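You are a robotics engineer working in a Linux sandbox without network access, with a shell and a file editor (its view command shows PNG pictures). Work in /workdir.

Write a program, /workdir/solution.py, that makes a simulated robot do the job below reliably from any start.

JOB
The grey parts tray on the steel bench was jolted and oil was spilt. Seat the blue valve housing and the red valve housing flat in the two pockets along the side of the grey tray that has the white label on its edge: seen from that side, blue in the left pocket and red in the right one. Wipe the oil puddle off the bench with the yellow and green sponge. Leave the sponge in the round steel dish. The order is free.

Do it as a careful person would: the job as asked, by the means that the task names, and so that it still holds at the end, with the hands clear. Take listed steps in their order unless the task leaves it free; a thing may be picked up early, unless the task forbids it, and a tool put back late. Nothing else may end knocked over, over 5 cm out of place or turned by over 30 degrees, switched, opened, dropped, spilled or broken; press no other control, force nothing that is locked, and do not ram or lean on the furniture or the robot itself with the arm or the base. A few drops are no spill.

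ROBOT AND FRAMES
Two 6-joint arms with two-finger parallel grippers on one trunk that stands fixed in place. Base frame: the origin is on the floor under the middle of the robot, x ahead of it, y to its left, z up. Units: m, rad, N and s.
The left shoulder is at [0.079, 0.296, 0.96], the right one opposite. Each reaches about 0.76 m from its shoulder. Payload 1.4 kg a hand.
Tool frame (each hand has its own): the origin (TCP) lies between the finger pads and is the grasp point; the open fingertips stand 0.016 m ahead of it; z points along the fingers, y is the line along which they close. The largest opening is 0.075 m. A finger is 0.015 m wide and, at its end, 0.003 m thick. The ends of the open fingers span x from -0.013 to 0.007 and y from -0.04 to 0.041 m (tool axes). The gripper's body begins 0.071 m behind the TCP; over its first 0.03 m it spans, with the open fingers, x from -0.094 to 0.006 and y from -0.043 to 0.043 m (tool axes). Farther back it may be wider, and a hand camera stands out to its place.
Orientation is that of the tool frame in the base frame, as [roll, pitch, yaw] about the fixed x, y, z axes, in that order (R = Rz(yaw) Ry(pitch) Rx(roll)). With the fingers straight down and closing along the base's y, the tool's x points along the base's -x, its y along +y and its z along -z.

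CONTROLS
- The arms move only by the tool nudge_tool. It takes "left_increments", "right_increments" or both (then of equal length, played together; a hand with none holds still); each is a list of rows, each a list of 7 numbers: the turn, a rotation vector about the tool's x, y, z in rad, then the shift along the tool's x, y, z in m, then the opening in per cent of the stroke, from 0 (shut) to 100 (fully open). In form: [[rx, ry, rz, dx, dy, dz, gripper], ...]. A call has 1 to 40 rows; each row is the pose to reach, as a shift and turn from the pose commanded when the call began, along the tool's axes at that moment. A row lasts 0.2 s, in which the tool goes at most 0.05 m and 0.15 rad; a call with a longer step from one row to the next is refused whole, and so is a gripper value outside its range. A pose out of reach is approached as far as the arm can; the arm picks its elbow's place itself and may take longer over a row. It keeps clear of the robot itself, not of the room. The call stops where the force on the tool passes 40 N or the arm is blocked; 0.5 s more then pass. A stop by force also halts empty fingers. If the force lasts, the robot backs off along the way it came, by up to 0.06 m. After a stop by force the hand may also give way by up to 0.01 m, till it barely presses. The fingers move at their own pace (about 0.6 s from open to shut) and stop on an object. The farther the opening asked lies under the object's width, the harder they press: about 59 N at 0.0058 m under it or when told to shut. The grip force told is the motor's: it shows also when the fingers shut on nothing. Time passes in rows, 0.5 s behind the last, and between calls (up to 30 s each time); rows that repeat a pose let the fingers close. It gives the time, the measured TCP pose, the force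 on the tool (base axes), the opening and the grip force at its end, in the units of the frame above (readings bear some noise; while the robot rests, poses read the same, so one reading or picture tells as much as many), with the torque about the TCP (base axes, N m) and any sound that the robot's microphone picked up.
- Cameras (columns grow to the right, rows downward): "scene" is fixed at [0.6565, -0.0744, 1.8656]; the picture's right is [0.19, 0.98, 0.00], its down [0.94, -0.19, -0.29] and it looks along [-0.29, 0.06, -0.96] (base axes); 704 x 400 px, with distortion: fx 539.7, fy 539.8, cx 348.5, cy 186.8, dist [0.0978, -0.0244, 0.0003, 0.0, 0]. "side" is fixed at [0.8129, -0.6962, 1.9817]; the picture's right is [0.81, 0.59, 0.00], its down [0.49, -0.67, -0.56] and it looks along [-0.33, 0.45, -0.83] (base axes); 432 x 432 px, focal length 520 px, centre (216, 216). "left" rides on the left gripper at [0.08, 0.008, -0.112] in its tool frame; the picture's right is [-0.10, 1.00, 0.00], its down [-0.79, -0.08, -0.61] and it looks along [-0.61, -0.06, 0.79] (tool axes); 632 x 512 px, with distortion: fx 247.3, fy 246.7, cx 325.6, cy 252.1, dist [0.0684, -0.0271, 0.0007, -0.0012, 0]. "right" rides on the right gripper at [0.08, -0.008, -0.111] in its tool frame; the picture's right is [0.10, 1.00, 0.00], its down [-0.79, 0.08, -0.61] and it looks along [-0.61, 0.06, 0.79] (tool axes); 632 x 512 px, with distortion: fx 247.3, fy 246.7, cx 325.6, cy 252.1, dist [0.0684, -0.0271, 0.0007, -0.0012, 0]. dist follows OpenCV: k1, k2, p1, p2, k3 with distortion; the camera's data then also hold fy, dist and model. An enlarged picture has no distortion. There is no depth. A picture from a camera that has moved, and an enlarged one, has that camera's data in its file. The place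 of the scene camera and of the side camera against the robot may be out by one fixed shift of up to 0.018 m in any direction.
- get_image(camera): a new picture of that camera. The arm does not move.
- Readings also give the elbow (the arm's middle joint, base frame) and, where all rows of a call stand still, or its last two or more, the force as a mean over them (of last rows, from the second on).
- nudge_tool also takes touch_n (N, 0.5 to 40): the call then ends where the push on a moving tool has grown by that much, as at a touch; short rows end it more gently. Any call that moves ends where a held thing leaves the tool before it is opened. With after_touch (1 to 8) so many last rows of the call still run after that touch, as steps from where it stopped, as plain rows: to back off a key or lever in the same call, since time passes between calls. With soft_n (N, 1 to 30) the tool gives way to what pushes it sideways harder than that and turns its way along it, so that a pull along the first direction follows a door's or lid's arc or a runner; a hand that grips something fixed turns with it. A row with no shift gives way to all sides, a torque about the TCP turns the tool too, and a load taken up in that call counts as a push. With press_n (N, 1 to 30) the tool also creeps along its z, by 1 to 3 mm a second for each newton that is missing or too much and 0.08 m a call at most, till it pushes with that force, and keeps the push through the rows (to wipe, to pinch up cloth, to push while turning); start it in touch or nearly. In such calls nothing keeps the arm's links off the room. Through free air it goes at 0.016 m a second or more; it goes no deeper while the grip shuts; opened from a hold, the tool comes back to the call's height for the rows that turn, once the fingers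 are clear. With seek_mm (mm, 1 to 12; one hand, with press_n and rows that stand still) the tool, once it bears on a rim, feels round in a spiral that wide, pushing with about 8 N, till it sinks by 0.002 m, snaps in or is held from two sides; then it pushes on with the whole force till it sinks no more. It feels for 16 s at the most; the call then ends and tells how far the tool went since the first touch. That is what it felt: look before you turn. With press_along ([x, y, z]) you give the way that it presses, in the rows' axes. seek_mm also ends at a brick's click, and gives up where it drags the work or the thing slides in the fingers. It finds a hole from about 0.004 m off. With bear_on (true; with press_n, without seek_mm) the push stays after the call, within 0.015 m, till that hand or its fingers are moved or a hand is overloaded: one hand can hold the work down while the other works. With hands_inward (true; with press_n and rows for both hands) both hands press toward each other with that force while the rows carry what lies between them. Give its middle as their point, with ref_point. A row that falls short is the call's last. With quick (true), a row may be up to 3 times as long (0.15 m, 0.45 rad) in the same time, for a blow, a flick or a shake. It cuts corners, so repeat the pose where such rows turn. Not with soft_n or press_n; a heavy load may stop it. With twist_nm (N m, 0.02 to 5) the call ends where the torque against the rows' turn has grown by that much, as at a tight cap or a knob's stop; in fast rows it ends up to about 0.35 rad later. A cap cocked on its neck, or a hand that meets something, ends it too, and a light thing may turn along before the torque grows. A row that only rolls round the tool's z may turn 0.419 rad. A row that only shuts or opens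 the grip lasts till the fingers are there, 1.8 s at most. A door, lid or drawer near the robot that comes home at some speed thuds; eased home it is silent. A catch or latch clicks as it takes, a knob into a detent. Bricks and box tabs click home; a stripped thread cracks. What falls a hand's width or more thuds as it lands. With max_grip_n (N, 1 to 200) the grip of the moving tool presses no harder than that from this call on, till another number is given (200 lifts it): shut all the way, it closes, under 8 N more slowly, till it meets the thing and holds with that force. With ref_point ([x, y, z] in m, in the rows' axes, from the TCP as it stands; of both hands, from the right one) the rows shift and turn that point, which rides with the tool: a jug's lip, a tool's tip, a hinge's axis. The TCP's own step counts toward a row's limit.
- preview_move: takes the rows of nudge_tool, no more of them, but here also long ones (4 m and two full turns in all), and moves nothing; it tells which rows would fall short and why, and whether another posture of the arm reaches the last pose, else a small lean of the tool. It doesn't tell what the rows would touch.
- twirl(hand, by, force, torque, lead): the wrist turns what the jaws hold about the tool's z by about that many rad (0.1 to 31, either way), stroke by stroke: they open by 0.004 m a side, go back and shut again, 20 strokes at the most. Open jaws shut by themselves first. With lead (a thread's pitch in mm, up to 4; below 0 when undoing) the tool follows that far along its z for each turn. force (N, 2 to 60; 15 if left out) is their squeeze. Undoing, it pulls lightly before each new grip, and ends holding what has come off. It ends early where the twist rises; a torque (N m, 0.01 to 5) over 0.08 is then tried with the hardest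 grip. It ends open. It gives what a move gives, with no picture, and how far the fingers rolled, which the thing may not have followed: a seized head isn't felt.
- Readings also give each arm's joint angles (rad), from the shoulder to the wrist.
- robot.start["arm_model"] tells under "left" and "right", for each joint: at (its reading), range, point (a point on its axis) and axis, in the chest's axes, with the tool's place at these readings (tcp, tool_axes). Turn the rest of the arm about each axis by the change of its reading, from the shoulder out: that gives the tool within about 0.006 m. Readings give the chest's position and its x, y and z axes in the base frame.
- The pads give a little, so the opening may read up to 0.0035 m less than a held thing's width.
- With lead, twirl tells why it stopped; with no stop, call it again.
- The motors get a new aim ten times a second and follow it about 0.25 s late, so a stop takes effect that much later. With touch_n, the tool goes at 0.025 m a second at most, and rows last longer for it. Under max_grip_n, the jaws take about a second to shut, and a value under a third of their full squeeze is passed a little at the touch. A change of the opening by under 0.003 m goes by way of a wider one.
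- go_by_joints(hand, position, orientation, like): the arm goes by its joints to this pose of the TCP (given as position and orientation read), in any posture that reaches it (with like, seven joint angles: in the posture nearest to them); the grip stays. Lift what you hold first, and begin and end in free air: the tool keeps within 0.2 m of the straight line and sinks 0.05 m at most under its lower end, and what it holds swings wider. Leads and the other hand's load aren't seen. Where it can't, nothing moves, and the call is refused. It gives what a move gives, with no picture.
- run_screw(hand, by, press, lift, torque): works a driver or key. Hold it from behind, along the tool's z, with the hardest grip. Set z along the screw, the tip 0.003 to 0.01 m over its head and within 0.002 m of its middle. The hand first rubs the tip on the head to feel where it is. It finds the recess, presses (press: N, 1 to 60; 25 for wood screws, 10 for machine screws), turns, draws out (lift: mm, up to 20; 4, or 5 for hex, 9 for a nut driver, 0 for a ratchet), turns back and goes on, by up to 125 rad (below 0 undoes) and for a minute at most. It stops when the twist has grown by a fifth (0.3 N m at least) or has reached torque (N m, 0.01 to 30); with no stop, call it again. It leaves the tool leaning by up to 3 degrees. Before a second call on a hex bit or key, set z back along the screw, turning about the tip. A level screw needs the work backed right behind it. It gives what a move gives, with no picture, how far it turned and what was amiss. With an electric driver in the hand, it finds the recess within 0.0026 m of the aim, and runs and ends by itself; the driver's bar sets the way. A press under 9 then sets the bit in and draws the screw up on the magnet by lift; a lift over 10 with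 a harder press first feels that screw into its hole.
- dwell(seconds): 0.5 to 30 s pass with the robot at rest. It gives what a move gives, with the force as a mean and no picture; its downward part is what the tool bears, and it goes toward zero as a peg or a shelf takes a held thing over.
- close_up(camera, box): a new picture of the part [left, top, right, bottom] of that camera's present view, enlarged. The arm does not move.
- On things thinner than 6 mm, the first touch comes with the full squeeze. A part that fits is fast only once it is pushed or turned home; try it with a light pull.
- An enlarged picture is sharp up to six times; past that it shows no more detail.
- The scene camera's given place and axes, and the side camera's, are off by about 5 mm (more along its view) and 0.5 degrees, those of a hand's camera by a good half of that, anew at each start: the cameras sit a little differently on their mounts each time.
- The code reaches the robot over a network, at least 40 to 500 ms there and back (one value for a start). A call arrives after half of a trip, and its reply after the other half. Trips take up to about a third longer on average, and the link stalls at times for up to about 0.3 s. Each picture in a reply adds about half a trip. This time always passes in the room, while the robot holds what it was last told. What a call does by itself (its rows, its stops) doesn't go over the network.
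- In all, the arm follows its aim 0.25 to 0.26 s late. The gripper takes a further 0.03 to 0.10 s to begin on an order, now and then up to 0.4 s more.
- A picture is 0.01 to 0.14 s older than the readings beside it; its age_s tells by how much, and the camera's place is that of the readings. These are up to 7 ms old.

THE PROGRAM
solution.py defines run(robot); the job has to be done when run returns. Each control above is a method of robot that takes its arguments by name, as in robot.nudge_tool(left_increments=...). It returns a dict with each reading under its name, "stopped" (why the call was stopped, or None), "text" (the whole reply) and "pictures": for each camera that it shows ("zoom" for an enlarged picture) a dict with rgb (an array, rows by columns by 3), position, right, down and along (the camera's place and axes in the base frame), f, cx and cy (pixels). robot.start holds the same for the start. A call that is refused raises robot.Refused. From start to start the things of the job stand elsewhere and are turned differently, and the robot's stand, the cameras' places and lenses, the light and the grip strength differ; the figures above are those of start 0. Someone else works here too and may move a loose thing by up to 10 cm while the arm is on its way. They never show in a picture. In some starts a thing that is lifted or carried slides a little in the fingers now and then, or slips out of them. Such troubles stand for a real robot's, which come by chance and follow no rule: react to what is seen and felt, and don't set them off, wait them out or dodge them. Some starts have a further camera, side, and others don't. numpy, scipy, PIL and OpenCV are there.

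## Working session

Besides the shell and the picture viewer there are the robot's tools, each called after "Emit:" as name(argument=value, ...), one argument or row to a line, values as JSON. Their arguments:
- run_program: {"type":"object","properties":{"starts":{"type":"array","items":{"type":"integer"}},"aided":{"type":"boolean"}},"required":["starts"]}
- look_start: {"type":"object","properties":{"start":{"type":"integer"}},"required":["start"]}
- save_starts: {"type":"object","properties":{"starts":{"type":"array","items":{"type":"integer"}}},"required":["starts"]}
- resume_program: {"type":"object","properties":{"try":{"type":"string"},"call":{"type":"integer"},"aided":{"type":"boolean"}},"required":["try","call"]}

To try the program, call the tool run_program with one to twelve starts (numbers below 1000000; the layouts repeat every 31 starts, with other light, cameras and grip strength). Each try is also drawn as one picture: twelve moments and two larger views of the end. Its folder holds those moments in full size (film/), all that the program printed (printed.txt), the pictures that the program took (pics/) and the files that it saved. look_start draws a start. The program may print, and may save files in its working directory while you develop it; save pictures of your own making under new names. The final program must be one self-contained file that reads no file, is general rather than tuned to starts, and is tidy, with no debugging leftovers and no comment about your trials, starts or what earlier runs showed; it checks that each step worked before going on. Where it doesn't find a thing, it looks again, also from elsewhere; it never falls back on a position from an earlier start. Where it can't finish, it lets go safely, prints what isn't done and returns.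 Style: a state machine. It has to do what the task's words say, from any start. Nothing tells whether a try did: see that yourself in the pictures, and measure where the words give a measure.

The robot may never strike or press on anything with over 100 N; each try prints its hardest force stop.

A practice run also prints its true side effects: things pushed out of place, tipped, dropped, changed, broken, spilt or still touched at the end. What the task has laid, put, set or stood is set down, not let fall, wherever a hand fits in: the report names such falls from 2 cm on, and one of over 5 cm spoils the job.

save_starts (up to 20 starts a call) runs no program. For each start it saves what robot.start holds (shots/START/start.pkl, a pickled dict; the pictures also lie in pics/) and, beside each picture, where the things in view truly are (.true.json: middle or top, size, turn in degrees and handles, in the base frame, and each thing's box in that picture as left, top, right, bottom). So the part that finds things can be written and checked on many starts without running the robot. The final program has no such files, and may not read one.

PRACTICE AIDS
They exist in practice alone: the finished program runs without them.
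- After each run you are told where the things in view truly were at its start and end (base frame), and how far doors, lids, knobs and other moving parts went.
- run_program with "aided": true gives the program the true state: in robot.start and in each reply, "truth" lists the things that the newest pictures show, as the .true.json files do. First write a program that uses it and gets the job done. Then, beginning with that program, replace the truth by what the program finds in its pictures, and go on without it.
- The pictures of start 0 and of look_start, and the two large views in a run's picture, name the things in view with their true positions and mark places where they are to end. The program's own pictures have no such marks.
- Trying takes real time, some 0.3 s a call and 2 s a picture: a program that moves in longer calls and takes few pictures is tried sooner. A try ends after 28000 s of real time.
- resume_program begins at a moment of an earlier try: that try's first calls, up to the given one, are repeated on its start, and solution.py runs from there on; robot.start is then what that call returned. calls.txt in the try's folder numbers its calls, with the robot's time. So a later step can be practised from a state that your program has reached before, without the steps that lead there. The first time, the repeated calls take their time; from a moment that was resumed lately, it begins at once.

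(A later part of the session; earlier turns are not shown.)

```bash
cd /workdir; cat src/a_vision.py
```

```text
"""Seat two valve housings in the grey tray, wipe up the oil and leave the sponge in the dish.

The fixed camera maps the bench. Each grasp and each set-down is then steered by the
camera of the hand that does it, by fitting the outline of the thing to the picture.
Poses are 4 x 4 matrices in the frame of that map; lengths are in m, angles in rad.
"""
from collections import Counter
from contextlib import suppress
from copy import copy
from dataclasses import dataclass, field, replace
from enum import Enum, auto
from functools import lru_cache
from itertools import product
from typing import Callable

import cv2
import numpy as np
from numpy.linalg import inv, norm
from scipy.spatial.transform import Rotation

BENCH = 0.8
UP = np.array([0.0, 0.0, 1.0])
FINGERS_DOWN = np.diag([-1.0, 1.0, -1.0])
FULL_OPENING = 0.075
WORK_AREA = np.array([[0.24, -0.62], [0.76, 0.56]])


# ---------------------------------------------------------------- geometry

def rotation(vector):
    return cv2.Rodrigues(np.asarray(vector, float))[0]


def rotation_vector(matrix):
    return Rotation.from_matrix(matrix).as_rotvec()


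def frame(position=(0, 0, 0), axes=np.eye(3)):
    pose = np.eye(4)
    pose[:3, :3], pose[:3, 3] = axes, position
    return pose


def level(x, y, z, yaw):
    return frame((x, y, z), rotation(yaw * UP))


def apply(pose, points):
    return np.asarray(points) @ pose[:3, :3].T + pose[:3, 3]


def shifted(pose, shift):
    return frame(shift) @ pose


def raised(pose, height):
    return shifted(pose, height * UP)


def perturbed(pose, change, pivot):
    """The pose turned by change[:3] about the pivot and shifted by change[3:]."""
    axes = rotation(change[:3])
    return frame(pivot - axes @ pivot + change[3:], axes) @ pose


def yaw_of(pose):
    return np.arctan2(pose[1, 0], pose[0, 0])


def tilt_of(pose):
    return np.arccos(np.clip(pose[2, 2], -1, 1))


def wrapped(angle, period=2 * np.pi):
    return (angle + period / 2) % period - period / 2


def distance(a, b):
    return norm(a[:3, 3] - b[:3, 3])


def sideways(a, b):
    return norm(a[:2, 3] - b[:2, 3])


def miss(a, b):
    """The distance between two poses, with their difference in height counted by half."""
    return np.hypot(sideways(a, b), (a[2, 3] - b[2, 3]) / 2)


def angle_between(a, b):
    return norm(rotation_vector(a[:3, :3] @ b[:3, :3].T))


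def tool_pose(position, yaw, lean=(0, 0, 0)):
    """Fingers down, then leaned by a rotation vector, then turned about the vertical."""
    return frame(position, rotation(yaw * UP) @ rotation(lean) @ FINGERS_DOWN)


def tool_path(start, goal, stride):
    """Poses along the straight line; the yaw never goes round the back, where the wrist cannot."""
    ends = []
    for pose in (start, goal):
        yaw = np.arctan2(-pose[0, 1], pose[1, 1])
        ends.append(np.r_[pose[:3, 3], yaw, rotation_vector(rotation(-yaw * UP) @ pose[:3, :3] @ FINGERS_DOWN)])
    count = int(max(distance(start, goal) / stride, norm(ends[1][3:] - ends[0][3:]) / 0.1)) + 1
    return [tool_pose(row[:3], row[3], row[4:]) for row in np.linspace(*ends, count + 1)]


def lattice(*axes):
    return np.array(list(product(*axes)), float)


def outline(length, width, radius, centre=(0, 0, 0), spacing=0.003):
    """Evenly spaced points on a level rounded rectangle, and their outward normals."""
    angles = (np.arange(64) + 0.5) * np.pi / 32
    rays = np.c_[np.cos(angles), np.sin(angles)]
    loop = np.sign(rays) * [length / 2 - radius, width / 2 - radius] + radius * rays
    loop = np.r_[loop, loop[:1]]
    sides = np.diff(loop, axis=0)
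    lengths = norm(sides, axis=1)
    run = np.r_[0, np.cumsum(lengths)]
    count = max(8, int(run[-1] / spacing))
    places = (np.arange(count) + 0.5) * run[-1] / count
    side = np.searchsorted(run, places) - 1
    along = sides[side] / lengths[side, None]
    points = loop[side] + along * (places - run[side])[:, None]
    return np.c_[points, np.zeros(count)] + centre, np.c_[along[:, 1], -along[:, 0], np.zeros(count)]


# ---------------------------------------------------------------- what the things look like

def ramp(value, low, high):
    return np.clip((value - low) / (high - low), 0, 1)


def red(r, g, b):
    return ramp((r - np.maximum(g, b)) / (r + 15), 0.15, 0.35) * ramp((b - g) / (r + 15), -0.25, -0.15)


def blue(r, g, b):
    return ramp((b - r) / (b + 15), 0.08, 0.2) * ramp((b - g) / (b + 15), -0.03, 0.03)


def green(r, g, b):
    return ramp((g - np.maximum(r, b)) / (g + 15), 0.03, 0.09)


def yellow(r, g, b):
    return ramp((np.minimum(r, g) - b) / (g + 15), 0.2, 0.35)


def green_or_yellow(r, g, b):
    return np.maximum(green(r, g, b), yellow(r, g, b))


def teal(r, g, b):
    return ramp((np.minimum(g, b) - r) / (g + 15), 0.2, 0.35) * ramp(abs(b - g) / (g + 15), 0.3, 0.2)


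def grey(r, g, b):
    top = np.maximum(np.maximum(r, g), b)
    return ramp((top - np.minimum(np.minimum(r, g), b)) / (top + 15), 0.3, 0.15)


def any_colour(r, g, b):
    return np.ones_like(r)


def oily(r, g, b):
    return ramp((np.minimum(r, g) - b) / (g + 15), 0.03, 0.09) * ramp(abs(r - g) / (g + 15), 0.14, 0.08)


# The faces along a level edge, each as the outward and the upward part of its normal.
WALL, INNER_WALL, TOP, UNDERSIDE, SKYLINE = (1, 0), (-1, 0), (0, 1), (0, -1), (-1, 0.3)


def edge_ring(length, width, radius, centre, faces, spacing=0.003):
    """Edge rows [point, tangent, two normals]: an edge shows when one of its faces looks at the camera."""
    points, outward = outline(length, width, radius, centre, spacing)
    normals = [out * outward + up * UP for out, up in (faces[0], faces[-1])]
    return np.stack([points, np.cross(UP, outward), *normals], axis=1)


@dataclass(eq=False)
class Shape:
    """A thing as the cameras see it, in a frame at the middle of its underside.

    tint is the colour of its top; skin, for a thing that stands out, that of all its faces;
    walls that of its sides, where it differs from the top's. rolls counts the quarter turns
    about its length by which it is tipped over.
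    """
    name: str
    size: tuple
    radius: float
    edges: np.ndarray
    tint: Callable
    yaws: np.ndarray
    skin: Callable = None
    walls: Callable = None
    rolls: int = 0
    inside: np.ndarray = field(init=False)
    outside: np.ndarray = field(init=False)

    def __post_init__(self):
        length, width, height = self.size
        self.inside = lattice(np.linspace(-0.33, 0.33, 5) * length, np.linspace(-0.33, 0.33, 4) * width, [height])
        self.outside = outline(length + 0.03, width + 0.03, 0.015, (0, 0, height), 0.015)[0]

    @property
    def top(self):
        return self.size[2] * UP

    def corners(self, margin=0.0):
        length, width, height = self.size
        return lattice([-length / 2 - margin, length / 2 + margin], [-width / 2 - margin, width / 2 + margin], [0, height])

    def visible_edges(self, pose, eye):
        edges = self.edges @ pose[:3, :3].T
        points = edges[:, 0] + pose[:3, 3]
        sight = eye - points
        sight /= norm(sight, axis=1)[:, None]
        shown = np.einsum('nkc,nc->nk', edges[:, 2:], sight).max(axis=1) > 0.15
        return points[shown], edges[shown, 1]


def make_housing(name, tint, rolls):
    """The housing, tipped over by so many quarter turns; its holes tell which face is up."""
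    forms = [((0.060, 0.028, 0.022), 0.0035), ((0.060, 0.022, 0.028), 0.001)] * 2
    holes = ([(0.0124, 0.0133, 0.002), (0.0046, 0.0243, -0.007), (0.0046, -0.0243, 0.007)], [(0.011, -0.009, 0.002)],
             [(0.0046, 0.0243, 0.007), (0.0046, -0.0243, -0.007)], [(0.011, -0.009, -0.002)])
    size, radius = forms[rolls]
    faces = []
    for face in range(4) if rolls % 2 else (0, 2):
        (length, width, height), corner = forms[face]
        rings = [edge_ring(length, width, corner, (0, 0, height / 2), [WALL, TOP], 0.002)]
        rings += [edge_ring(bore, bore, bore / 2, (x, y, height / 2), [TOP], 0.002 if face == 0 else 0.0007) for bore, x, y in holes[face]]
        faces.append(np.concatenate(rings) @ rotation(((rolls - face) * np.pi / 2, 0, 0)).T)
    edges = np.concatenate(faces)
    edges[:, 0, 2] += size[2] / 2
    return Shape(name, size, radius, edges, tint, np.radians(np.arange(0, 360, 10)), tint, rolls=rolls)


def make_tray():
    """Its label is on the -x side; seen from there, +y is on the left. Two other housings fill the far pockets."""
    size, radius = (0.144, 0.190, 0.016), 0.003
    rings = [edge_ring(*size[:2], radius, (0, 0, z), [WALL, face], 0.004) for z, face in ((size[2], TOP), (0, UNDERSIDE))]
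    for y in (-POCKET_Y, POCKET_Y):
        rings.append(edge_ring(0.034, 0.066, 0.005, (-POCKET_X, y, size[2]), [TOP]))
        rings.append(edge_ring(0.034, 0.066, 0.005, (-POCKET_X, y, POCKET_FLOOR), [INNER_WALL]))
        rings.append(edge_ring(0.034, 0.066, 0.005, (POCKET_X, y, size[2]), [WALL]))
        rings.append(edge_ring(0.028, 0.060, 0.0035, (POCKET_X, y, POCKET_FLOOR + 0.022), [SKYLINE]))
    return Shape('grey tray', size, radius, np.concatenate(rings), grey, np.radians(np.arange(-90, 90, 3)))


def make_sponge():
    """Where a wall faces the camera, the seam under the green pad shows better than the pad's soft rim."""
    size, radius = (0.095, 0.065, 0.032), 0.009
    rim = edge_ring(0.094, 0.064, radius, (0, 0, 0.0305), [SKYLINE])
    seam = edge_ring(0.094, 0.064, radius, (0, 0, 0.0265), [WALL])
    foot = edge_ring(0.093, 0.063, radius, (0, 0, 0.002), [WALL], 0.005)
    return Shape('sponge', size, radius, np.r_[rim, seam, foot], green, np.radians(np.arange(0, 180, 7.5)), green_or_yellow, yellow)


def make_dish():
    rim = edge_ring(0.150, 0.150, 0.075, (0, 0, 0.042), [TOP])
    floor = edge_ring(0.125, 0.125, 0.0625, (0, 0, DISH_FLOOR), [INNER_WALL], 0.004)
    return Shape('steel dish', (0.150, 0.150, 0.042), 0.075, np.r_[rim, floor], any_colour, np.zeros(1))


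def make_open_fingers():
    """The outline of both fingers as the hand's camera sees it, in the tool's frame."""
    z = np.arange(-0.030, 0.0125, 0.0015)
    far, near, thickness = (np.interp(z, FINGER[:, 0], FINGER[:, k]) for k in (1, 2, 3))
    inner = np.c_[far, np.full_like(z, FULL_OPENING / 2), z]
    outer = np.c_[near, FULL_OPENING / 2 + thickness, z]
    tip = np.linspace((0.007, FULL_OPENING / 2 + 0.0005, 0.0125), (0.007, FULL_OPENING / 2 + 0.002, 0.0125), 4)
    edges = []
    for line, side in product((inner, outer, tip), (-1, 1)):
        points = line * [1, side, 1]
        tangents = np.gradient(points, axis=0)
        facing = np.broadcast_to([0.6, 0, -0.8], points.shape)
        edges.append(np.stack([points, tangents / norm(tangents, axis=1)[:, None], facing, facing], axis=1))
    return Shape('fingers', (0.02, FULL_OPENING, 0.016), 0, np.concatenate(edges), any_colour, np.zeros(1))


# Cross-sections of a finger in the tool's frame: z, least x, greatest x, thickness behind the pad.
FINGER = np.array([[-0.071, -0.0600, 0.007, 0.0230], [-0.050, -0.0550, 0.007, 0.0230],
                   [-0.035, -0.0435, 0.007, 0.0180], [-0.026, -0.0360, 0.007, 0.0132],
                   [-0.020, -0.0310, 0.007, 0.0100], [-0.012, -0.0240, 0.007, 0.0078],
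                   [-0.003, -0.0186, 0.007, 0.0054], [0.0095, -0.0110, 0.007, 0.0030],
                   [0.0125, -0.0075, 0.007, 0.0024], [0.0160, -0.0010, 0.002, 0.0020]])
POCKET_X, POCKET_Y, POCKET_FLOOR = 0.036, 0.047, 0.008
DISH_FLOOR = 0.014
BLUE, *TIPPED_BLUE = (make_housing('blue housing', blue, rolls) for rolls in range(4))
RED, *TIPPED_RED = (make_housing('red housing', red, rolls) for rolls in range(4))
TRAY = make_tray()
SPONGE = make_sponge()
DISH = make_dish()
OPEN_FINGERS = make_open_fingers()
POSTURES = {TRAY: [TRAY], DISH: [DISH], SPONGE: [SPONGE], BLUE: [BLUE, *TIPPED_BLUE], RED: [RED, *TIPPED_RED]}
BASES = dict.fromkeys(POSTURES[BLUE] + POSTURES[RED], TRAY) | {SPONGE: DISH}


# ---------------------------------------------------------------- pictures

class Picture:
    """A camera's picture with its place; `hidden` marks the pixels that are not to be used."""

    def __init__(self, data):
        self.pose = frame(data['position'], Rotation.from_matrix(np.c_[data['right'], data['down'], data['along']]).as_matrix())
        self.focal = np.array([data['f'], data.get('fy', data['f'])])
        self.centre = np.array([data['cx'], data['cy']])
        self.dist = np.asarray(data.get('dist', np.zeros(5)), float)
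        rgb = data['rgb'].astype(np.float32)
        self.hidden = np.zeros(rgb.shape[:2], np.uint8)
        some = rgb[::4, ::4].reshape(-1, 3)
        plain = some[(some.min(axis=1) > 0.55 * some.max(axis=1)) & (some.min(axis=1) > 50) & (some.max(axis=1) < 250)]
        cast = np.median(plain / plain.mean(axis=1)[:, None], axis=0) if len(plain) else 1.0
        clipped = ramp(rgb.min(axis=2, keepdims=True), 235, 250)
        self.rgb = cv2.GaussianBlur((rgb / (cast + clipped * (1 - cast))).astype(np.float32), (0, 0), 0.7)

    @property
    def eye(self):
        return self.pose[:3, 3]

    def pixels(self, points):
        local = (np.asarray(points) - self.eye) @ self.pose[:3, :3]
        ray = np.clip(local[..., :2] / np.maximum(local[..., 2:], 1e-3), -1.8, 1.8)
        k1, k2, p1, p2, k3 = self.dist
        x, y = ray[..., 0], ray[..., 1]
        r2 = np.minimum(x * x + y * y, 3.0)
        gain = 1 + r2 * (k1 + r2 * (k2 + r2 * k3))
        bent = np.stack([x * gain + 2 * p1 * x * y + p2 * (r2 + 2 * x * x),
                         y * gain + 2 * p2 * x * y + p1 * (r2 + 2 * y * y)], axis=-1)
        return bent * self.focal + self.centre

    def sample(self, pixels):
        """The colours at a 2-D array of pixels, and whether each is in plain view."""
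        pixels = pixels.astype(np.float32)
        colours = cv2.remap(self.rgb, pixels, None, cv2.INTER_LINEAR, borderMode=cv2.BORDER_REPLICATE)
        hidden = cv2.remap(self.hidden, pixels, None, cv2.INTER_NEAREST, borderValue=1)
        return colours, hidden == 0

    def colours(self, points):
        """The colours of those points that are in plain view."""
        colours, seen = self.sample(self.pixels(points)[None])
        return colours[seen]

    def share(self, tint, points):
        """How much of the visible points has the tint."""
        colours = self.colours(points)
        return float(tint(*colours.T).mean()) if len(colours) else 0.0

    def box_around(self, points):
        """The part of the picture that shows the points, for a close-up."""
        pixels, size = self.pixels(points), np.array(self.hidden.shape[::-1])
        low = np.clip(pixels.min(axis=0), 0, size - 60)
        return [int(value) for value in (*low, *np.clip(pixels.max(axis=0), low + 60, size))]

    def without(self, *solids):
        """The same picture with these solids, each given by its corners, masked as well."""
        picture = copy(self)
        picture.hidden = self.hidden.copy()
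        for corners in solids:
            picture.hide(corners)
        return picture

    def hide(self, points, margin=2):
        hull = cv2.convexHull(np.round(self.pixels(points)).astype(np.int32))
        cv2.fillConvexPoly(self.hidden, hull, 1)
        cv2.polylines(self.hidden, [hull], True, 1, 2 * margin + 1)

    def top_view(self, low, high, height, step):
        """The plane at this height seen from straight above: colours, visibility and places."""
        xs, ys = np.meshgrid(np.arange(low[0], high[0], step), np.arange(low[1], high[1], step), indexing='ij')
        places = np.stack([xs, ys, np.full_like(xs, height)], axis=-1)
        return *self.sample(self.pixels(places)), places

    def onto_plane(self, points, height):
        rays = points - self.eye
        return self.eye + rays * (height - self.eye[2]) / np.minimum(rays[..., 2:], -1e-3)


# ---------------------------------------------------------------- fitting shapes to pictures

@dataclass
class Fit:
    pose: np.ndarray
    support: float
    colour: float
    seen: float

    @property
    def score(self):
        return self.support + 0.5 * self.colour

    @property
    def good(self):
        return self.support > 0.6 and self.colour > 0.35


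def edge_maps(view, seen, directions=8):
    """For each direction of an edge's normal, how strong an edge lies near each cell."""
    shade = cv2.GaussianBlur(np.log(view + 25), (0, 0), 0.8)
    along_x, along_y = np.gradient(shade, axis=(0, 1))
    usable = cv2.erode(seen.astype(np.uint8), np.ones((5, 5))) > 0
    maps = []
    for angle in np.arange(directions) * np.pi / directions:
        across = norm(along_x * np.cos(angle) + along_y * np.sin(angle), axis=2)
        aslant = norm(along_y * np.cos(angle) - along_x * np.sin(angle), axis=2)
        strength = np.maximum(across - aslant, 0)
        maps.append(cv2.GaussianBlur(np.where(usable, strength / (strength + 0.05), 0.12).astype(np.float32), (0, 0), 1.0))
    return maps


def search(picture, shape, guesses, low, high, step, keep):
    """Slide each guessed pose over the area from low to high; return the best few matches."""
    height = apply(guesses[0], shape.corners())[:, 2].max()
    pad = int((0.8 * max(shape.size) + 0.03) / step)
    view, seen, places = picture.top_view(low - pad * step, high + pad * step, height, step)
    maps = edge_maps(view, seen)
    tint = np.where(seen, shape.tint(*view.transpose(2, 0, 1)), 0.3 if shape.skin else 1).astype(np.float32)
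    rows, columns = seen.shape[0] - 2 * pad, seen.shape[1] - 2 * pad

    def mean_over(layers, points, middle):
        cells = np.clip(np.round((points - middle)[:, :2] / step).astype(int) + pad, 0, 2 * pad)
        total = np.zeros((rows, columns), np.float32)
        for layer, (i, j) in zip(layers, cells):
            total += layer[i:i + rows, j:j + columns]
        return total / len(cells)

    matches = []
    for guess in guesses:
        points, tangents = shape.visible_edges(guess, picture.eye)
        on_top = np.flatnonzero(apply(inv(guess), points)[:, 2] > 0.7 * shape.size[2])
        on_top = on_top[::1 + len(on_top) // 150]
        if not len(on_top):
            continue
        points, tangents = points[on_top], tangents[on_top]
        middle = picture.onto_plane(apply(guess, shape.top), height)
        normals = np.round(np.arctan2(tangents[:, 0], -tangents[:, 1]) * len(maps) / np.pi).astype(int) % len(maps)
        score = mean_over([maps[k] for k in normals], picture.onto_plane(points, height), middle)
        for spots, weight in ((shape.inside, 0.5), (shape.outside, -0.4 * bool(shape.skin))):
            if weight:
                score += weight * mean_over([tint] * len(spots), picture.onto_plane(apply(guess, spots), height), middle)
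        i, j = np.unravel_index(score.argmax(), score.shape)
        depth = (picture.eye[2] - apply(guess, shape.top)[2]) / (picture.eye[2] - height)
        matches.append((score[i, j], shifted(guess, (places[i + pad, j + pad] - middle) * depth)))
    matches.sort(key=lambda match: -match[0])
    return [pose for _, pose in matches[:keep]]


def nearest_edges(picture, points, tangents, span, skin):
    """Look across each edge point, about span pixels each way, for an edge that has the skin's colour beside it.

    Returns the pixels, their normals, how far along the normal the edge lies, its strength
    (0 to 1) and whether the point is in plain view.
    """
    pixels = picture.pixels(points)
    along = picture.pixels(points + 1e-4 * tangents) - pixels
    along /= norm(along, axis=1)[:, None] + 1e-12
    normals = along[:, ::-1] * [1, -1]
    offsets = np.arange(-np.ceil(2 * span) - 2, np.ceil(2 * span) + 2.1, 0.5)
    line = pixels[:, None] + offsets[None, :, None] * normals[:, None]
    strips = [picture.sample(line + k * along[:, None]) for k in (-1.5, 0, 1.5)]
    profile, seen = sum(strip[0] for strip in strips) / 3, strips[1][1]
    slope = norm(profile[:, 2:] - profile[:, :-2], axis=2)
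    before, here, after = slope[:, :-2], slope[:, 1:-1], slope[:, 2:]
    contrast = here / (norm(profile[:, 2:-2], axis=2) + 40)
    strength = contrast ** 2 / (contrast ** 2 + 0.02 ** 2) * ((here >= before) & (here > after) & seen[:, :-4] & seen[:, 4:])
    if skin:
        strength *= cv2.dilate(skin(*profile.transpose(2, 0, 1)), np.ones((1, 9)))[:, 2:-2]
    places = offsets[2:-2] + 0.25 * np.clip((after - before) / (2 * here - before - after + 1e-6), -1, 1)
    best = (strength * contrast ** 0.3 * np.exp(-0.5 * (places / span) ** 2)).argmax(axis=1)
    each, middle = np.arange(len(points)), len(offsets) // 2
    return pixels, normals, places[each, best], strength[each, best], seen[:, middle - 3:middle + 4].all(axis=1)


def refine(picture, shape, start, prior, spread, pivot, slack=0.003):
    """Pull the shape's edges onto those of the picture, from a start up to slack metres off.

    spread holds the standard deviations of the turn (about the pivot) and shift from the prior.
    """
    step = start @ inv(prior)
    change = np.r_[rotation_vector(step[:3, :3]), apply(step, pivot) - pivot]
    scale = picture.focal[0] / norm(start[:3, 3] - picture.eye)
    finest = max(1.0, 0.0005 * scale)
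    for span in np.r_[np.geomspace(max(slack * scale, 1.5), finest, 7), finest, finest]:
        pose = perturbed(prior, change, pivot)
        points, tangents = shape.visible_edges(pose, picture.eye)
        if len(points) < 10:
            return Fit(pose, 0, 0, 0)
        pixels, normals, gaps, strength, seen = nearest_edges(picture, points, tangents, span, shape.skin)
        local = apply(inv(pose), points)
        slopes = np.stack([((picture.pixels(apply(perturbed(prior, change + 1e-5 * unit, pivot), local)) - pixels) * normals).sum(axis=1)
                           for unit in np.eye(6)], axis=1) / 1e-5
        update = np.zeros(6)
        for _ in range(3):
            weights = seen * strength / (1 + ((gaps - slopes @ update) / (0.6 * span)) ** 2) ** 2 / span ** 2
            update = np.linalg.solve(slopes.T @ (weights[:, None] * slopes) + np.diag(spread ** -2.0),
                                     slopes.T @ (weights * gaps) - change / spread ** 2)
        change = change + update
    pose = perturbed(prior, change, pivot)
    support = (seen * strength * np.exp(-0.5 * (gaps / finest) ** 2)).sum() / max(seen.sum(), 20)
    colour = picture.share(shape.tint, apply(pose, shape.inside))
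    if shape.skin:
        colour -= picture.share(shape.tint, apply(pose, shape.outside))
    foot, sight = seen & (local[:, 2] < 0.005), picture.eye - pose[:3, 3]
    if shape.walls and foot.any() and sight[2] < 0.9 * norm(sight):
        colour *= ramp(picture.share(shape.walls, apply(pose, local[foot] + 0.012 * UP)), 0.05, 0.3)
    return Fit(pose, support, colour, seen.mean())


def match(picture, shape, guesses, low, high, spread, step=0.002):
    """The few best fits of the shape within the area, best first."""
    fits = [refine(picture, shape, pose, pose, spread, apply(pose, shape.top), 2.5 * step)
            for pose in search(picture, shape, guesses, low, high, step, 3 + len(guesses) // 20)]
    return sorted(fits, key=lambda fit: -fit.score)


def patches(mask, places, least_area):
    """The connected patches of a top view's mask, each as an array of places, largest first."""
    cell = norm(places[0, 1] - places[0, 0]) ** 2
    count, labels, stats, _ = cv2.connectedComponentsWithStats(mask.astype(np.uint8))
    large = [k for k in range(1, count) if stats[k, cv2.CC_STAT_AREA] * cell >= least_area]
    return sorted((places[labels == k] for k in large), key=len, reverse=True)


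def oil_patches(picture, low, high, least_area):
    """The oil-coloured patches that are a little darker and clearly yellower than the steel round them."""
    view, seen, places = picture.top_view(low, high, BENCH, 0.002)
    view = cv2.GaussianBlur(view, (0, 0), 0.8)
    bright = view[..., 1] > 0.5 * np.median(view[seen][:, 1]) if seen.any() else seen
    found = []
    for patch in patches(seen & bright & (oily(*view.transpose(2, 0, 1)) > 0.5), places, least_area):
        hull = cv2.convexHull(patch[:, :2].astype(np.float32))[:, 0]
        rays = outline(1, 1, 0.5, spacing=0.1)[1]
        around = picture.colours(np.c_[hull[(hull @ rays[:, :2].T).argmax(axis=0)], np.full(len(rays), BENCH)] + 0.01 * rays)
        colour = np.median(picture.colours(patch), axis=0)
        steel = around[grey(*around.T) - oily(*around.T) > 0.5]
        if np.ptp(hull, axis=0).max() < 0.2 and len(steel) > 0.4 * len(rays) and np.mean(around[:, 1] < 0.6 * colour[1]) < 0.15:
            r, g, b = colour / (np.median(steel, axis=0) + 1)
            if g > 0.6 and b / g < 0.9 and abs(r / g - 1) < 0.1:
                found.append(patch)
    return found


def shows_label(picture, tray):
    """Whether the middle of the tray's -x wall is much whiter than the rest of that wall."""
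    def brightness(ys):
        points = apply(tray, lattice([-TRAY.size[0] / 2], ys, np.linspace(0.004, 0.012, 5)))
        return picture.sample(picture.pixels(points)[None])[0].min(axis=2)

    beside = np.linspace(0.045, 0.08, 8)
    return np.percentile(brightness(np.linspace(-0.022, 0.022, 30)), 70) > 1.4 * np.median(brightness(np.r_[beside, -beside]))
```

```bash
cd /workdir; cat src/b_arms.py src/c_map.py
```

```text
# ---------------------------------------------------------------- arms and hands

class Setback(Exception):
    """A step did not work, so the job has to be looked over again."""


class Arm:
    """Kinematics of the six joints that move; the elbow stays well bent, as a stretched arm is erratic."""
    JOINTS = [0, 1, 3, 4, 5, 6]
    KEEP_OFF_LIMITS = np.array([0.05, 0.05, 0.72, 0.04, 0.05, 0.05])
    LEVER = 0.05

    def __init__(self, start, side):
        model = start['arm_model'][side]
        chest = frame(start['chest position'], np.transpose(start['chest axes']))
        self.home = np.array(model['at'])[self.JOINTS]
        self.limits = np.array(model['range'])[self.JOINTS].T
        self.low, self.high = self.limits + [self.KEEP_OFF_LIMITS, -self.KEEP_OFF_LIMITS]
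        self.points = apply(chest, np.array(model['point'])[self.JOINTS])
        axes = np.array(model['axis'])[self.JOINTS] @ chest[:3, :3].T
        self.axes = axes / norm(axes, axis=1)[:, None]
        self.tool = chest @ frame(model['tcp'], Rotation.from_matrix(np.transpose(model['tool_axes'])).as_matrix())

    def forward(self, angles):
        """The tool's pose, and each joint's point and axis."""
        turn, shift, points, axes = np.eye(3), np.zeros(3), [], []
        for point, axis, change in zip(self.points, self.axes, angles - self.home):
            points.append(turn @ point + shift)
            axes.append(turn @ axis)
            turn = turn @ rotation(axis * change)
            shift = points[-1] - turn @ point
        return frame(shift, turn) @ self.tool, np.array(points), np.array(axes)

    def inverse(self, pose, seed, limits=None):
        """The joint angles that come nearest to the pose; its position counts most."""
        low, high = (self.low, self.high) if limits is None else limits
        angles = np.clip(seed, low, high)
        for _ in range(25):
            reached, points, axes = self.forward(angles)
            error = np.r_[pose[:3, 3] - reached[:3, 3], self.LEVER * rotation_vector(pose[:3, :3] @ reached[:3, :3].T)]
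            slopes = np.r_[np.cross(axes, reached[:3, 3] - points).T, self.LEVER * axes.T]
            for _ in range(2):
                step = np.linalg.solve(slopes.T @ slopes + 1e-5 * np.eye(6), slopes.T @ error)
                slopes[:, ((angles <= low) & (step < 0)) | ((angles >= high) & (step > 0))] = 0
            if abs(step).max() < 1e-4:
                break
            angles = np.clip(angles + step * min(1, 0.4 / abs(step).max()), low, high)
        return angles

    def margin(self, pose):
        """How far the joints stay from their limits at the pose; negative if it is out of reach."""
        angles = self.inverse(pose, self.home)
        reached = self.forward(angles)[0]
        if distance(pose, reached) > 0.001 or angle_between(pose, reached) > 0.01:
            return -1.0
        return np.minimum(angles - self.low, self.high - angles).min()


def finger_points(opening, side):
    """Corners of a finger's cross-sections, from its root to its tip, in the tool's frame."""
    return np.array([[(x, side * (opening / 2 + y), z) for x in (far, (far + near) / 2, near) for y in (0, thickness)]
                     for z, far, near, thickness in FINGER])


def both_fingers(opening):
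    return np.r_[finger_points(opening, -1), finger_points(opening, 1)].reshape(-1, 3)


def hand_points(opening):
    return np.r_[both_fingers(opening), HAND_BODY]


# Points on the gripper's body, the camera and the wrist, in the tool's frame.
HAND_BODY = np.r_[lattice((-0.094, -0.07, -0.03, 0.01), np.linspace(-0.05, 0.05, 6), [-0.071]),
                  lattice((-0.094, 0.01), (-0.05, 0, 0.05), [-0.11]),
                  lattice((0.06, 0.105), (-0.03, 0, 0.03), (-0.095, -0.135)),
                  lattice((-0.085, -0.005), (-0.04, 0.04), (-0.15, -0.2))]


class Camera:
    def __init__(self, robot, name):
        self.robot, self.name = robot, name
        self.lens = Picture(robot.start['pictures'][name])

    def picture(self, around=None):
        """A new picture: the whole view, or a close-up of the given points."""
        if around is None:
            return Picture(self.robot.get_image(camera=self.name)['pictures'][self.name])
        return Picture(self.robot.close_up(camera=self.name, box=self.lens.box_around(around))['pictures']['zoom'])


class Hand:
    """One arm with its gripper and camera.

    The motors' readings are off by a turn about the tool's point and a shift. `correct` learns
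    both from what the camera sees; `pose` and all goals are in the frame of the map.
    """
    FRICTION_LAG = np.array([3.5, 12.5, 6.5, 3.5, 5.5, 4.5]) / 1000
    FULL_LAG_FROM = np.array([5, 3, 4, 10, 4, 3]) / 1000
    ROWS_A_CALL = 18

    def __init__(self, robot, side):
        self.robot, self.side = robot, side
        self.arm, self.camera = Arm(robot.start, side), Camera(robot, side)
        self.turn_error, self.shift_error, self.doubt = np.eye(3), np.zeros(3), 0.04
        self.load, self.in_hand = None, None
        self.wanted_opening = FULL_OPENING
        self.read(robot.start)
        self.lead = np.zeros(6)
        self.mount, self.mount_error = inv(self.reading) @ self.camera.lens.pose, self.find_mount_error()
        self.sign = 1 if side == 'left' else -1
        self.parking = tool_pose((0.22, 0.48 * self.sign, 1.0), 0.8 * self.sign)

    def find_mount_error(self):
        """How the camera sits off its given place, from where it shows the open fingers."""
        lens, shifts = self.camera.lens, (0, -0.005, 0.005)
        fits = [refine(lens, OPEN_FINGERS, self.reading @ frame(shift), self.reading, np.repeat([0.003, 0.004], 3), lens.eye, 0.004)
                for shift in lattice(shifts, shifts, shifts)]
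        best = max(fits, key=lambda fit: fit.support)
        return inv(best.pose) @ self.reading if best.support > 0.7 else np.eye(4)

    def read(self, reply):
        def value(name):
            return reply[f'{self.side}_{name}']

        self.reading = frame(value('position'), Rotation.from_euler('xyz', value('orientation')).as_matrix())
        self.angles = self.arm.inverse(self.reading, np.array(value('joint angles'))[Arm.JOINTS], self.arm.limits)
        self.opening, self.squeeze = value('opening'), value('grasp_force')

    @property
    def pose(self):
        return frame(self.reading[:3, 3] + self.shift_error, self.turn_error @ self.reading[:3, :3])

    @property
    def load_pose(self):
        return self.pose @ self.in_hand

    def as_read(self, pose):
        return frame(pose[:3, 3] - self.shift_error, self.turn_error.T @ pose[:3, :3])

    def correct(self, correction):
        pose = correction @ self.pose
        self.shift_error = pose[:3, 3] - self.reading[:3, 3]
        self.turn_error = Rotation.from_matrix(pose[:3, :3] @ self.reading[:3, :3].T).as_matrix()
        self.doubt = 0.018

    def forget_errors(self):
        self.turn_error, self.shift_error[2], self.doubt = np.eye(3), 0, 0.04

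    def margin(self, pose):
        """The joints' margin at the pose, both as the motors read it and as the hand truly leans."""
        as_read = self.as_read(pose)
        margin = self.arm.margin(as_read)
        return margin if margin < 0 else min(margin, self.arm.margin(frame(as_read[:3, 3], pose[:3, :3])))

    def holding(self, pose):
        """The tool's pose that puts the load at this pose."""
        return pose @ inv(self.in_hand)

    def picture(self, around=None):
        self.camera.lens.pose = self.pose @ self.mount_error @ self.mount
        picture = self.camera.picture(around)
        picture.pose = self.pose @ self.mount_error @ inv(self.reading) @ picture.pose
        for side in (-1, 1):
            finger = finger_points(self.opening, side)
            for part in (finger[:5], finger[4:]):
                picture.hide(apply(self.pose, part.reshape(-1, 3)))
        picture.hide(apply(self.pose, lattice((-0.094, 0.008), (-0.055, 0.055), (-0.071, -0.13))))
        return picture

    def row(self, change):
        return [float(value) for value in (*rotation_vector(change[:3, :3]), *change[:3, 3], 100 * self.wanted_opening / FULL_OPENING)]

    def send(self, rows, **options):
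        """Returns whether all rows were played."""
        try:
            reply = self.robot.nudge_tool(**{f'{self.side}_increments': rows}, **options)
        except self.robot.Refused as refusal:
            raise Setback(f'a move was refused: {refusal}') from refusal
        self.read(reply)
        stop = reply['stopped']
        if stop:
            self.lead = np.zeros(6)
        if self.load is not None and (self.opening < 0.012 or self.squeeze < 2):
            name, self.load = self.load.name, None
            raise Setback(f'the {name} is not in the fingers')
        if stop and 'held thing' not in stop:
            raise Setback(f'the {self.side} hand was stopped: {stop}')
        return not stop

    def follow(self, poses, **options):
        """Pass through poses as read, aiming each joint ahead by what its friction makes it lag."""
        angles, aim = self.angles, self.angles + self.lead
        origin = last = self.arm.forward(aim)[0]
        rows, recent = [], 0
        for pose in poses:
            step = self.arm.inverse(pose, angles) - angles
            angles, recent = angles + step, 0.7 * recent + step
            lag = self.FRICTION_LAG * np.tanh(recent / self.FULL_LAG_FROM)
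            goal = self.arm.forward(angles + lag)[0]
            pieces = int(max(distance(last, goal) / 0.045, angle_between(last, goal) / 0.135)) + 1
            rows += [self.row(inv(origin) @ self.arm.forward(part)[0]) for part in np.linspace(aim, angles + lag, pieces + 1)[1:]]
            aim, last = angles + lag, goal
        played = self.send(rows, **options)
        if played:
            short = angles - self.angles
            self.lead = lag + 0.5 * short * min(1, 0.02 / (abs(short).max() + 1e-9))
        return played

    def move(self, goal, stride=0.03, within=None, **options):
        """Go straight to the goal, or as near as the arm can, and correct till within that distance."""
        goal = self.as_read(goal)
        path = tool_path(self.reading, goal, stride)[1:]
        while len(path) > self.ROWS_A_CALL:
            self.follow(path[:self.ROWS_A_CALL], **options)
            path = tool_path(self.reading, goal, stride)[1:][-(len(path) - self.ROWS_A_CALL):]
        for _ in range(4):
            played = self.follow(path, **options)
            nearest = self.arm.forward(self.arm.inverse(goal, self.angles))[0]
            if played and (within is None or miss(self.reading, nearest) < within):
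                break
            if played and self.reading[2, 3] > nearest[2, 3] + 0.014:
                raise Setback(f'something holds the {self.side} hand up')
            path = tool_path(self.reading, goal, stride)[1:]

    def rub(self, goal, force):
        """Go to the goal and back, pressing down with this force."""
        path = tool_path(self.reading, self.as_read(goal), max(0.01, distance(self.pose, goal) / 16))
        down = [float(value) for value in -UP @ self.pose[:3, :3]]
        self.follow(path[1:] + path[-2::-1], press_n=force, press_along=down)

    def set_opening(self, opening, **options):
        self.wanted_opening = opening
        self.send([self.row(np.eye(4))], **options)

    def grip(self, shape, in_hand, opening, force):
        self.load, self.in_hand = shape, in_hand
        self.set_opening(opening, max_grip_n=force)

    def release(self, opening):
        self.load = None
        self.set_opening(opening)


# ---------------------------------------------------------------- the map of the bench

@dataclass
class Block:
    """An upright obstacle with rounded corners that stands on the bench; hollow if it has a wall."""
    pose: np.ndarray
    size: tuple
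    radius: float = 0.0
    wall: float = np.inf

    def gaps(self, points):
        """The distance of each point from the block, negative inside it."""
        local = apply(inv(self.pose), points)
        past = abs(local[:, :2]) - np.array(self.size[:2]) / 2 + self.radius
        beside = norm(np.maximum(past, 0), axis=1) + np.minimum(past.max(axis=1), 0) - self.radius
        beside = np.maximum(beside, -beside - self.wall)
        above = local[:, 2] - self.size[2]
        return np.where((beside > 0) & (above > 0), np.hypot(beside, above), np.maximum(beside, above))


def clearance(blocks, points):
    return min([points[:, 2].min() - BENCH] + [block.gaps(points).min() for block in blocks])


class Map:
    """Where the things of the job, the oil and the other things within the hands' range are."""

    def __init__(self):
        self.things, self.others, self.oil = {}, [], None

    def __getitem__(self, shape):
        return self.things[shape]

    def __contains__(self, shape):
        return shape in self.things

    def missing(self):
        return [shape for shape, postures in POSTURES.items() if self.things.keys().isdisjoint(postures)]

    def complete(self):
        return not self.missing() and self.oil is not None

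    def forget(self, *shapes):
        for shape in shapes:
            self.things.pop(shape, None)

    def place(self, shape, pose):
        """Note a thing's pose; what lies in it goes along."""
        for other in [other for other in self.things if self.base_of(other) is shape]:
            self.things[other] = pose @ inv(self[shape]) @ self[other]
        self.things[shape] = pose

    def base_at(self, shape, pose):
        """The tray or the dish, if the shape at this pose would lie on it."""
        for base in (TRAY, DISH):
            if shape not in (TRAY, DISH) and base in self:
                if Block(self[base], (*base.size[:2], 1), base.radius).gaps(apply(pose, shape.corners())).min() < -0.003:
                    return base
        return None

    def base_of(self, shape):
        return self.base_at(shape, self[shape])

    def showing(self, shape, pose):
        """The shape without its lower edges where they are sunk in the tray or the dish."""
        base = self.base_at(shape, pose)
        if base and pose[2, 3] < BENCH + base.size[2]:
            return replace(shape, edges=shape.edges[shape.edges[:, 0, 2] > 0.01])
        return shape

    def pocket(self, housing):
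        """The pose of the housing when it is seated."""
        return self[TRAY] @ level(-POCKET_X, POCKET_Y if housing is BLUE else -POCKET_Y, POCKET_FLOOR, np.pi / 2)

    def in_pocket(self, housing, pose):
        """Whether the housing at this pose has all its lower corners down in its pocket."""
        pocket = self.pocket(housing)
        highest = apply(inv(pocket) @ pose, housing.corners())[::2, 2].max()
        return sideways(pose, pocket) < 0.006 and highest < 0.0048

    def blanks(self):
        """The poses of the two other housings, which fill the tray's far pockets."""
        if TRAY not in self:
            return []
        return [self[TRAY] @ level(POCKET_X, y, POCKET_FLOOR, np.pi / 2) for y in (-POCKET_Y, POCKET_Y)]

    def blocks(self, *but):
        blocks = [Block(pose, shape.size, shape.radius) for shape, pose in self.things.items() if shape not in (DISH, *but)]
        if DISH in self:
            blocks.append(Block(self[DISH], DISH.size, DISH.radius, wall=0.012))
            blocks.append(Block(self[DISH], (*DISH.size[:2], DISH_FLOOR), DISH.radius))
        return blocks + [Block(pose, BLUE.size) for pose in self.blanks()] + self.others

    def solids(self, *but, margin=0.002):
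        """The corners of the things, to mask them in pictures."""
        return [apply(pose, shape.corners(margin)) for shape, pose in self.things.items() if shape not in but]

    def free_spots(self, shape):
        """Places amid the known things, hence on the bench, with room for the shape at any turn."""
        known = np.concatenate(self.solids())
        low, high = known.min(axis=0) + 0.04, known.max(axis=0) - 0.04
        spots = lattice(np.arange(low[0], high[0], 0.02), np.arange(low[1], high[1], 0.02), [BENCH + 0.005])
        room = np.min([block.gaps(spots) for block in self.blocks(shape)], axis=0)
        if self.oil is not None:
            room = np.minimum(room, norm(spots[:, None] - self.oil[::5], axis=2).min(axis=1) + 0.015)
        return spots[room > norm(shape.size[:2]) / 2 + 0.02, :2]

    def note_others(self, picture):
        """Outline the green tray with its parts and the tall teal code reader."""
        self.others = []
        for tint, seen_at, height, least_area in ((green, 0.016, 0.045, 0.004), (teal, 0.155, 0.17, 0.001)):
            view, seen, places = picture.top_view(WORK_AREA[0], WORK_AREA[1] + (0.1, 0), BENCH + seen_at, 0.003)
            for patch in patches(seen & (tint(*view.transpose(2, 0, 1)) > 0.4), places, least_area):
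                middle, size, degrees = cv2.minAreaRect(patch[:, :2].astype(np.float32))
                self.others.append(Block(level(*middle, BENCH, np.radians(degrees)), (*size, height)))
```

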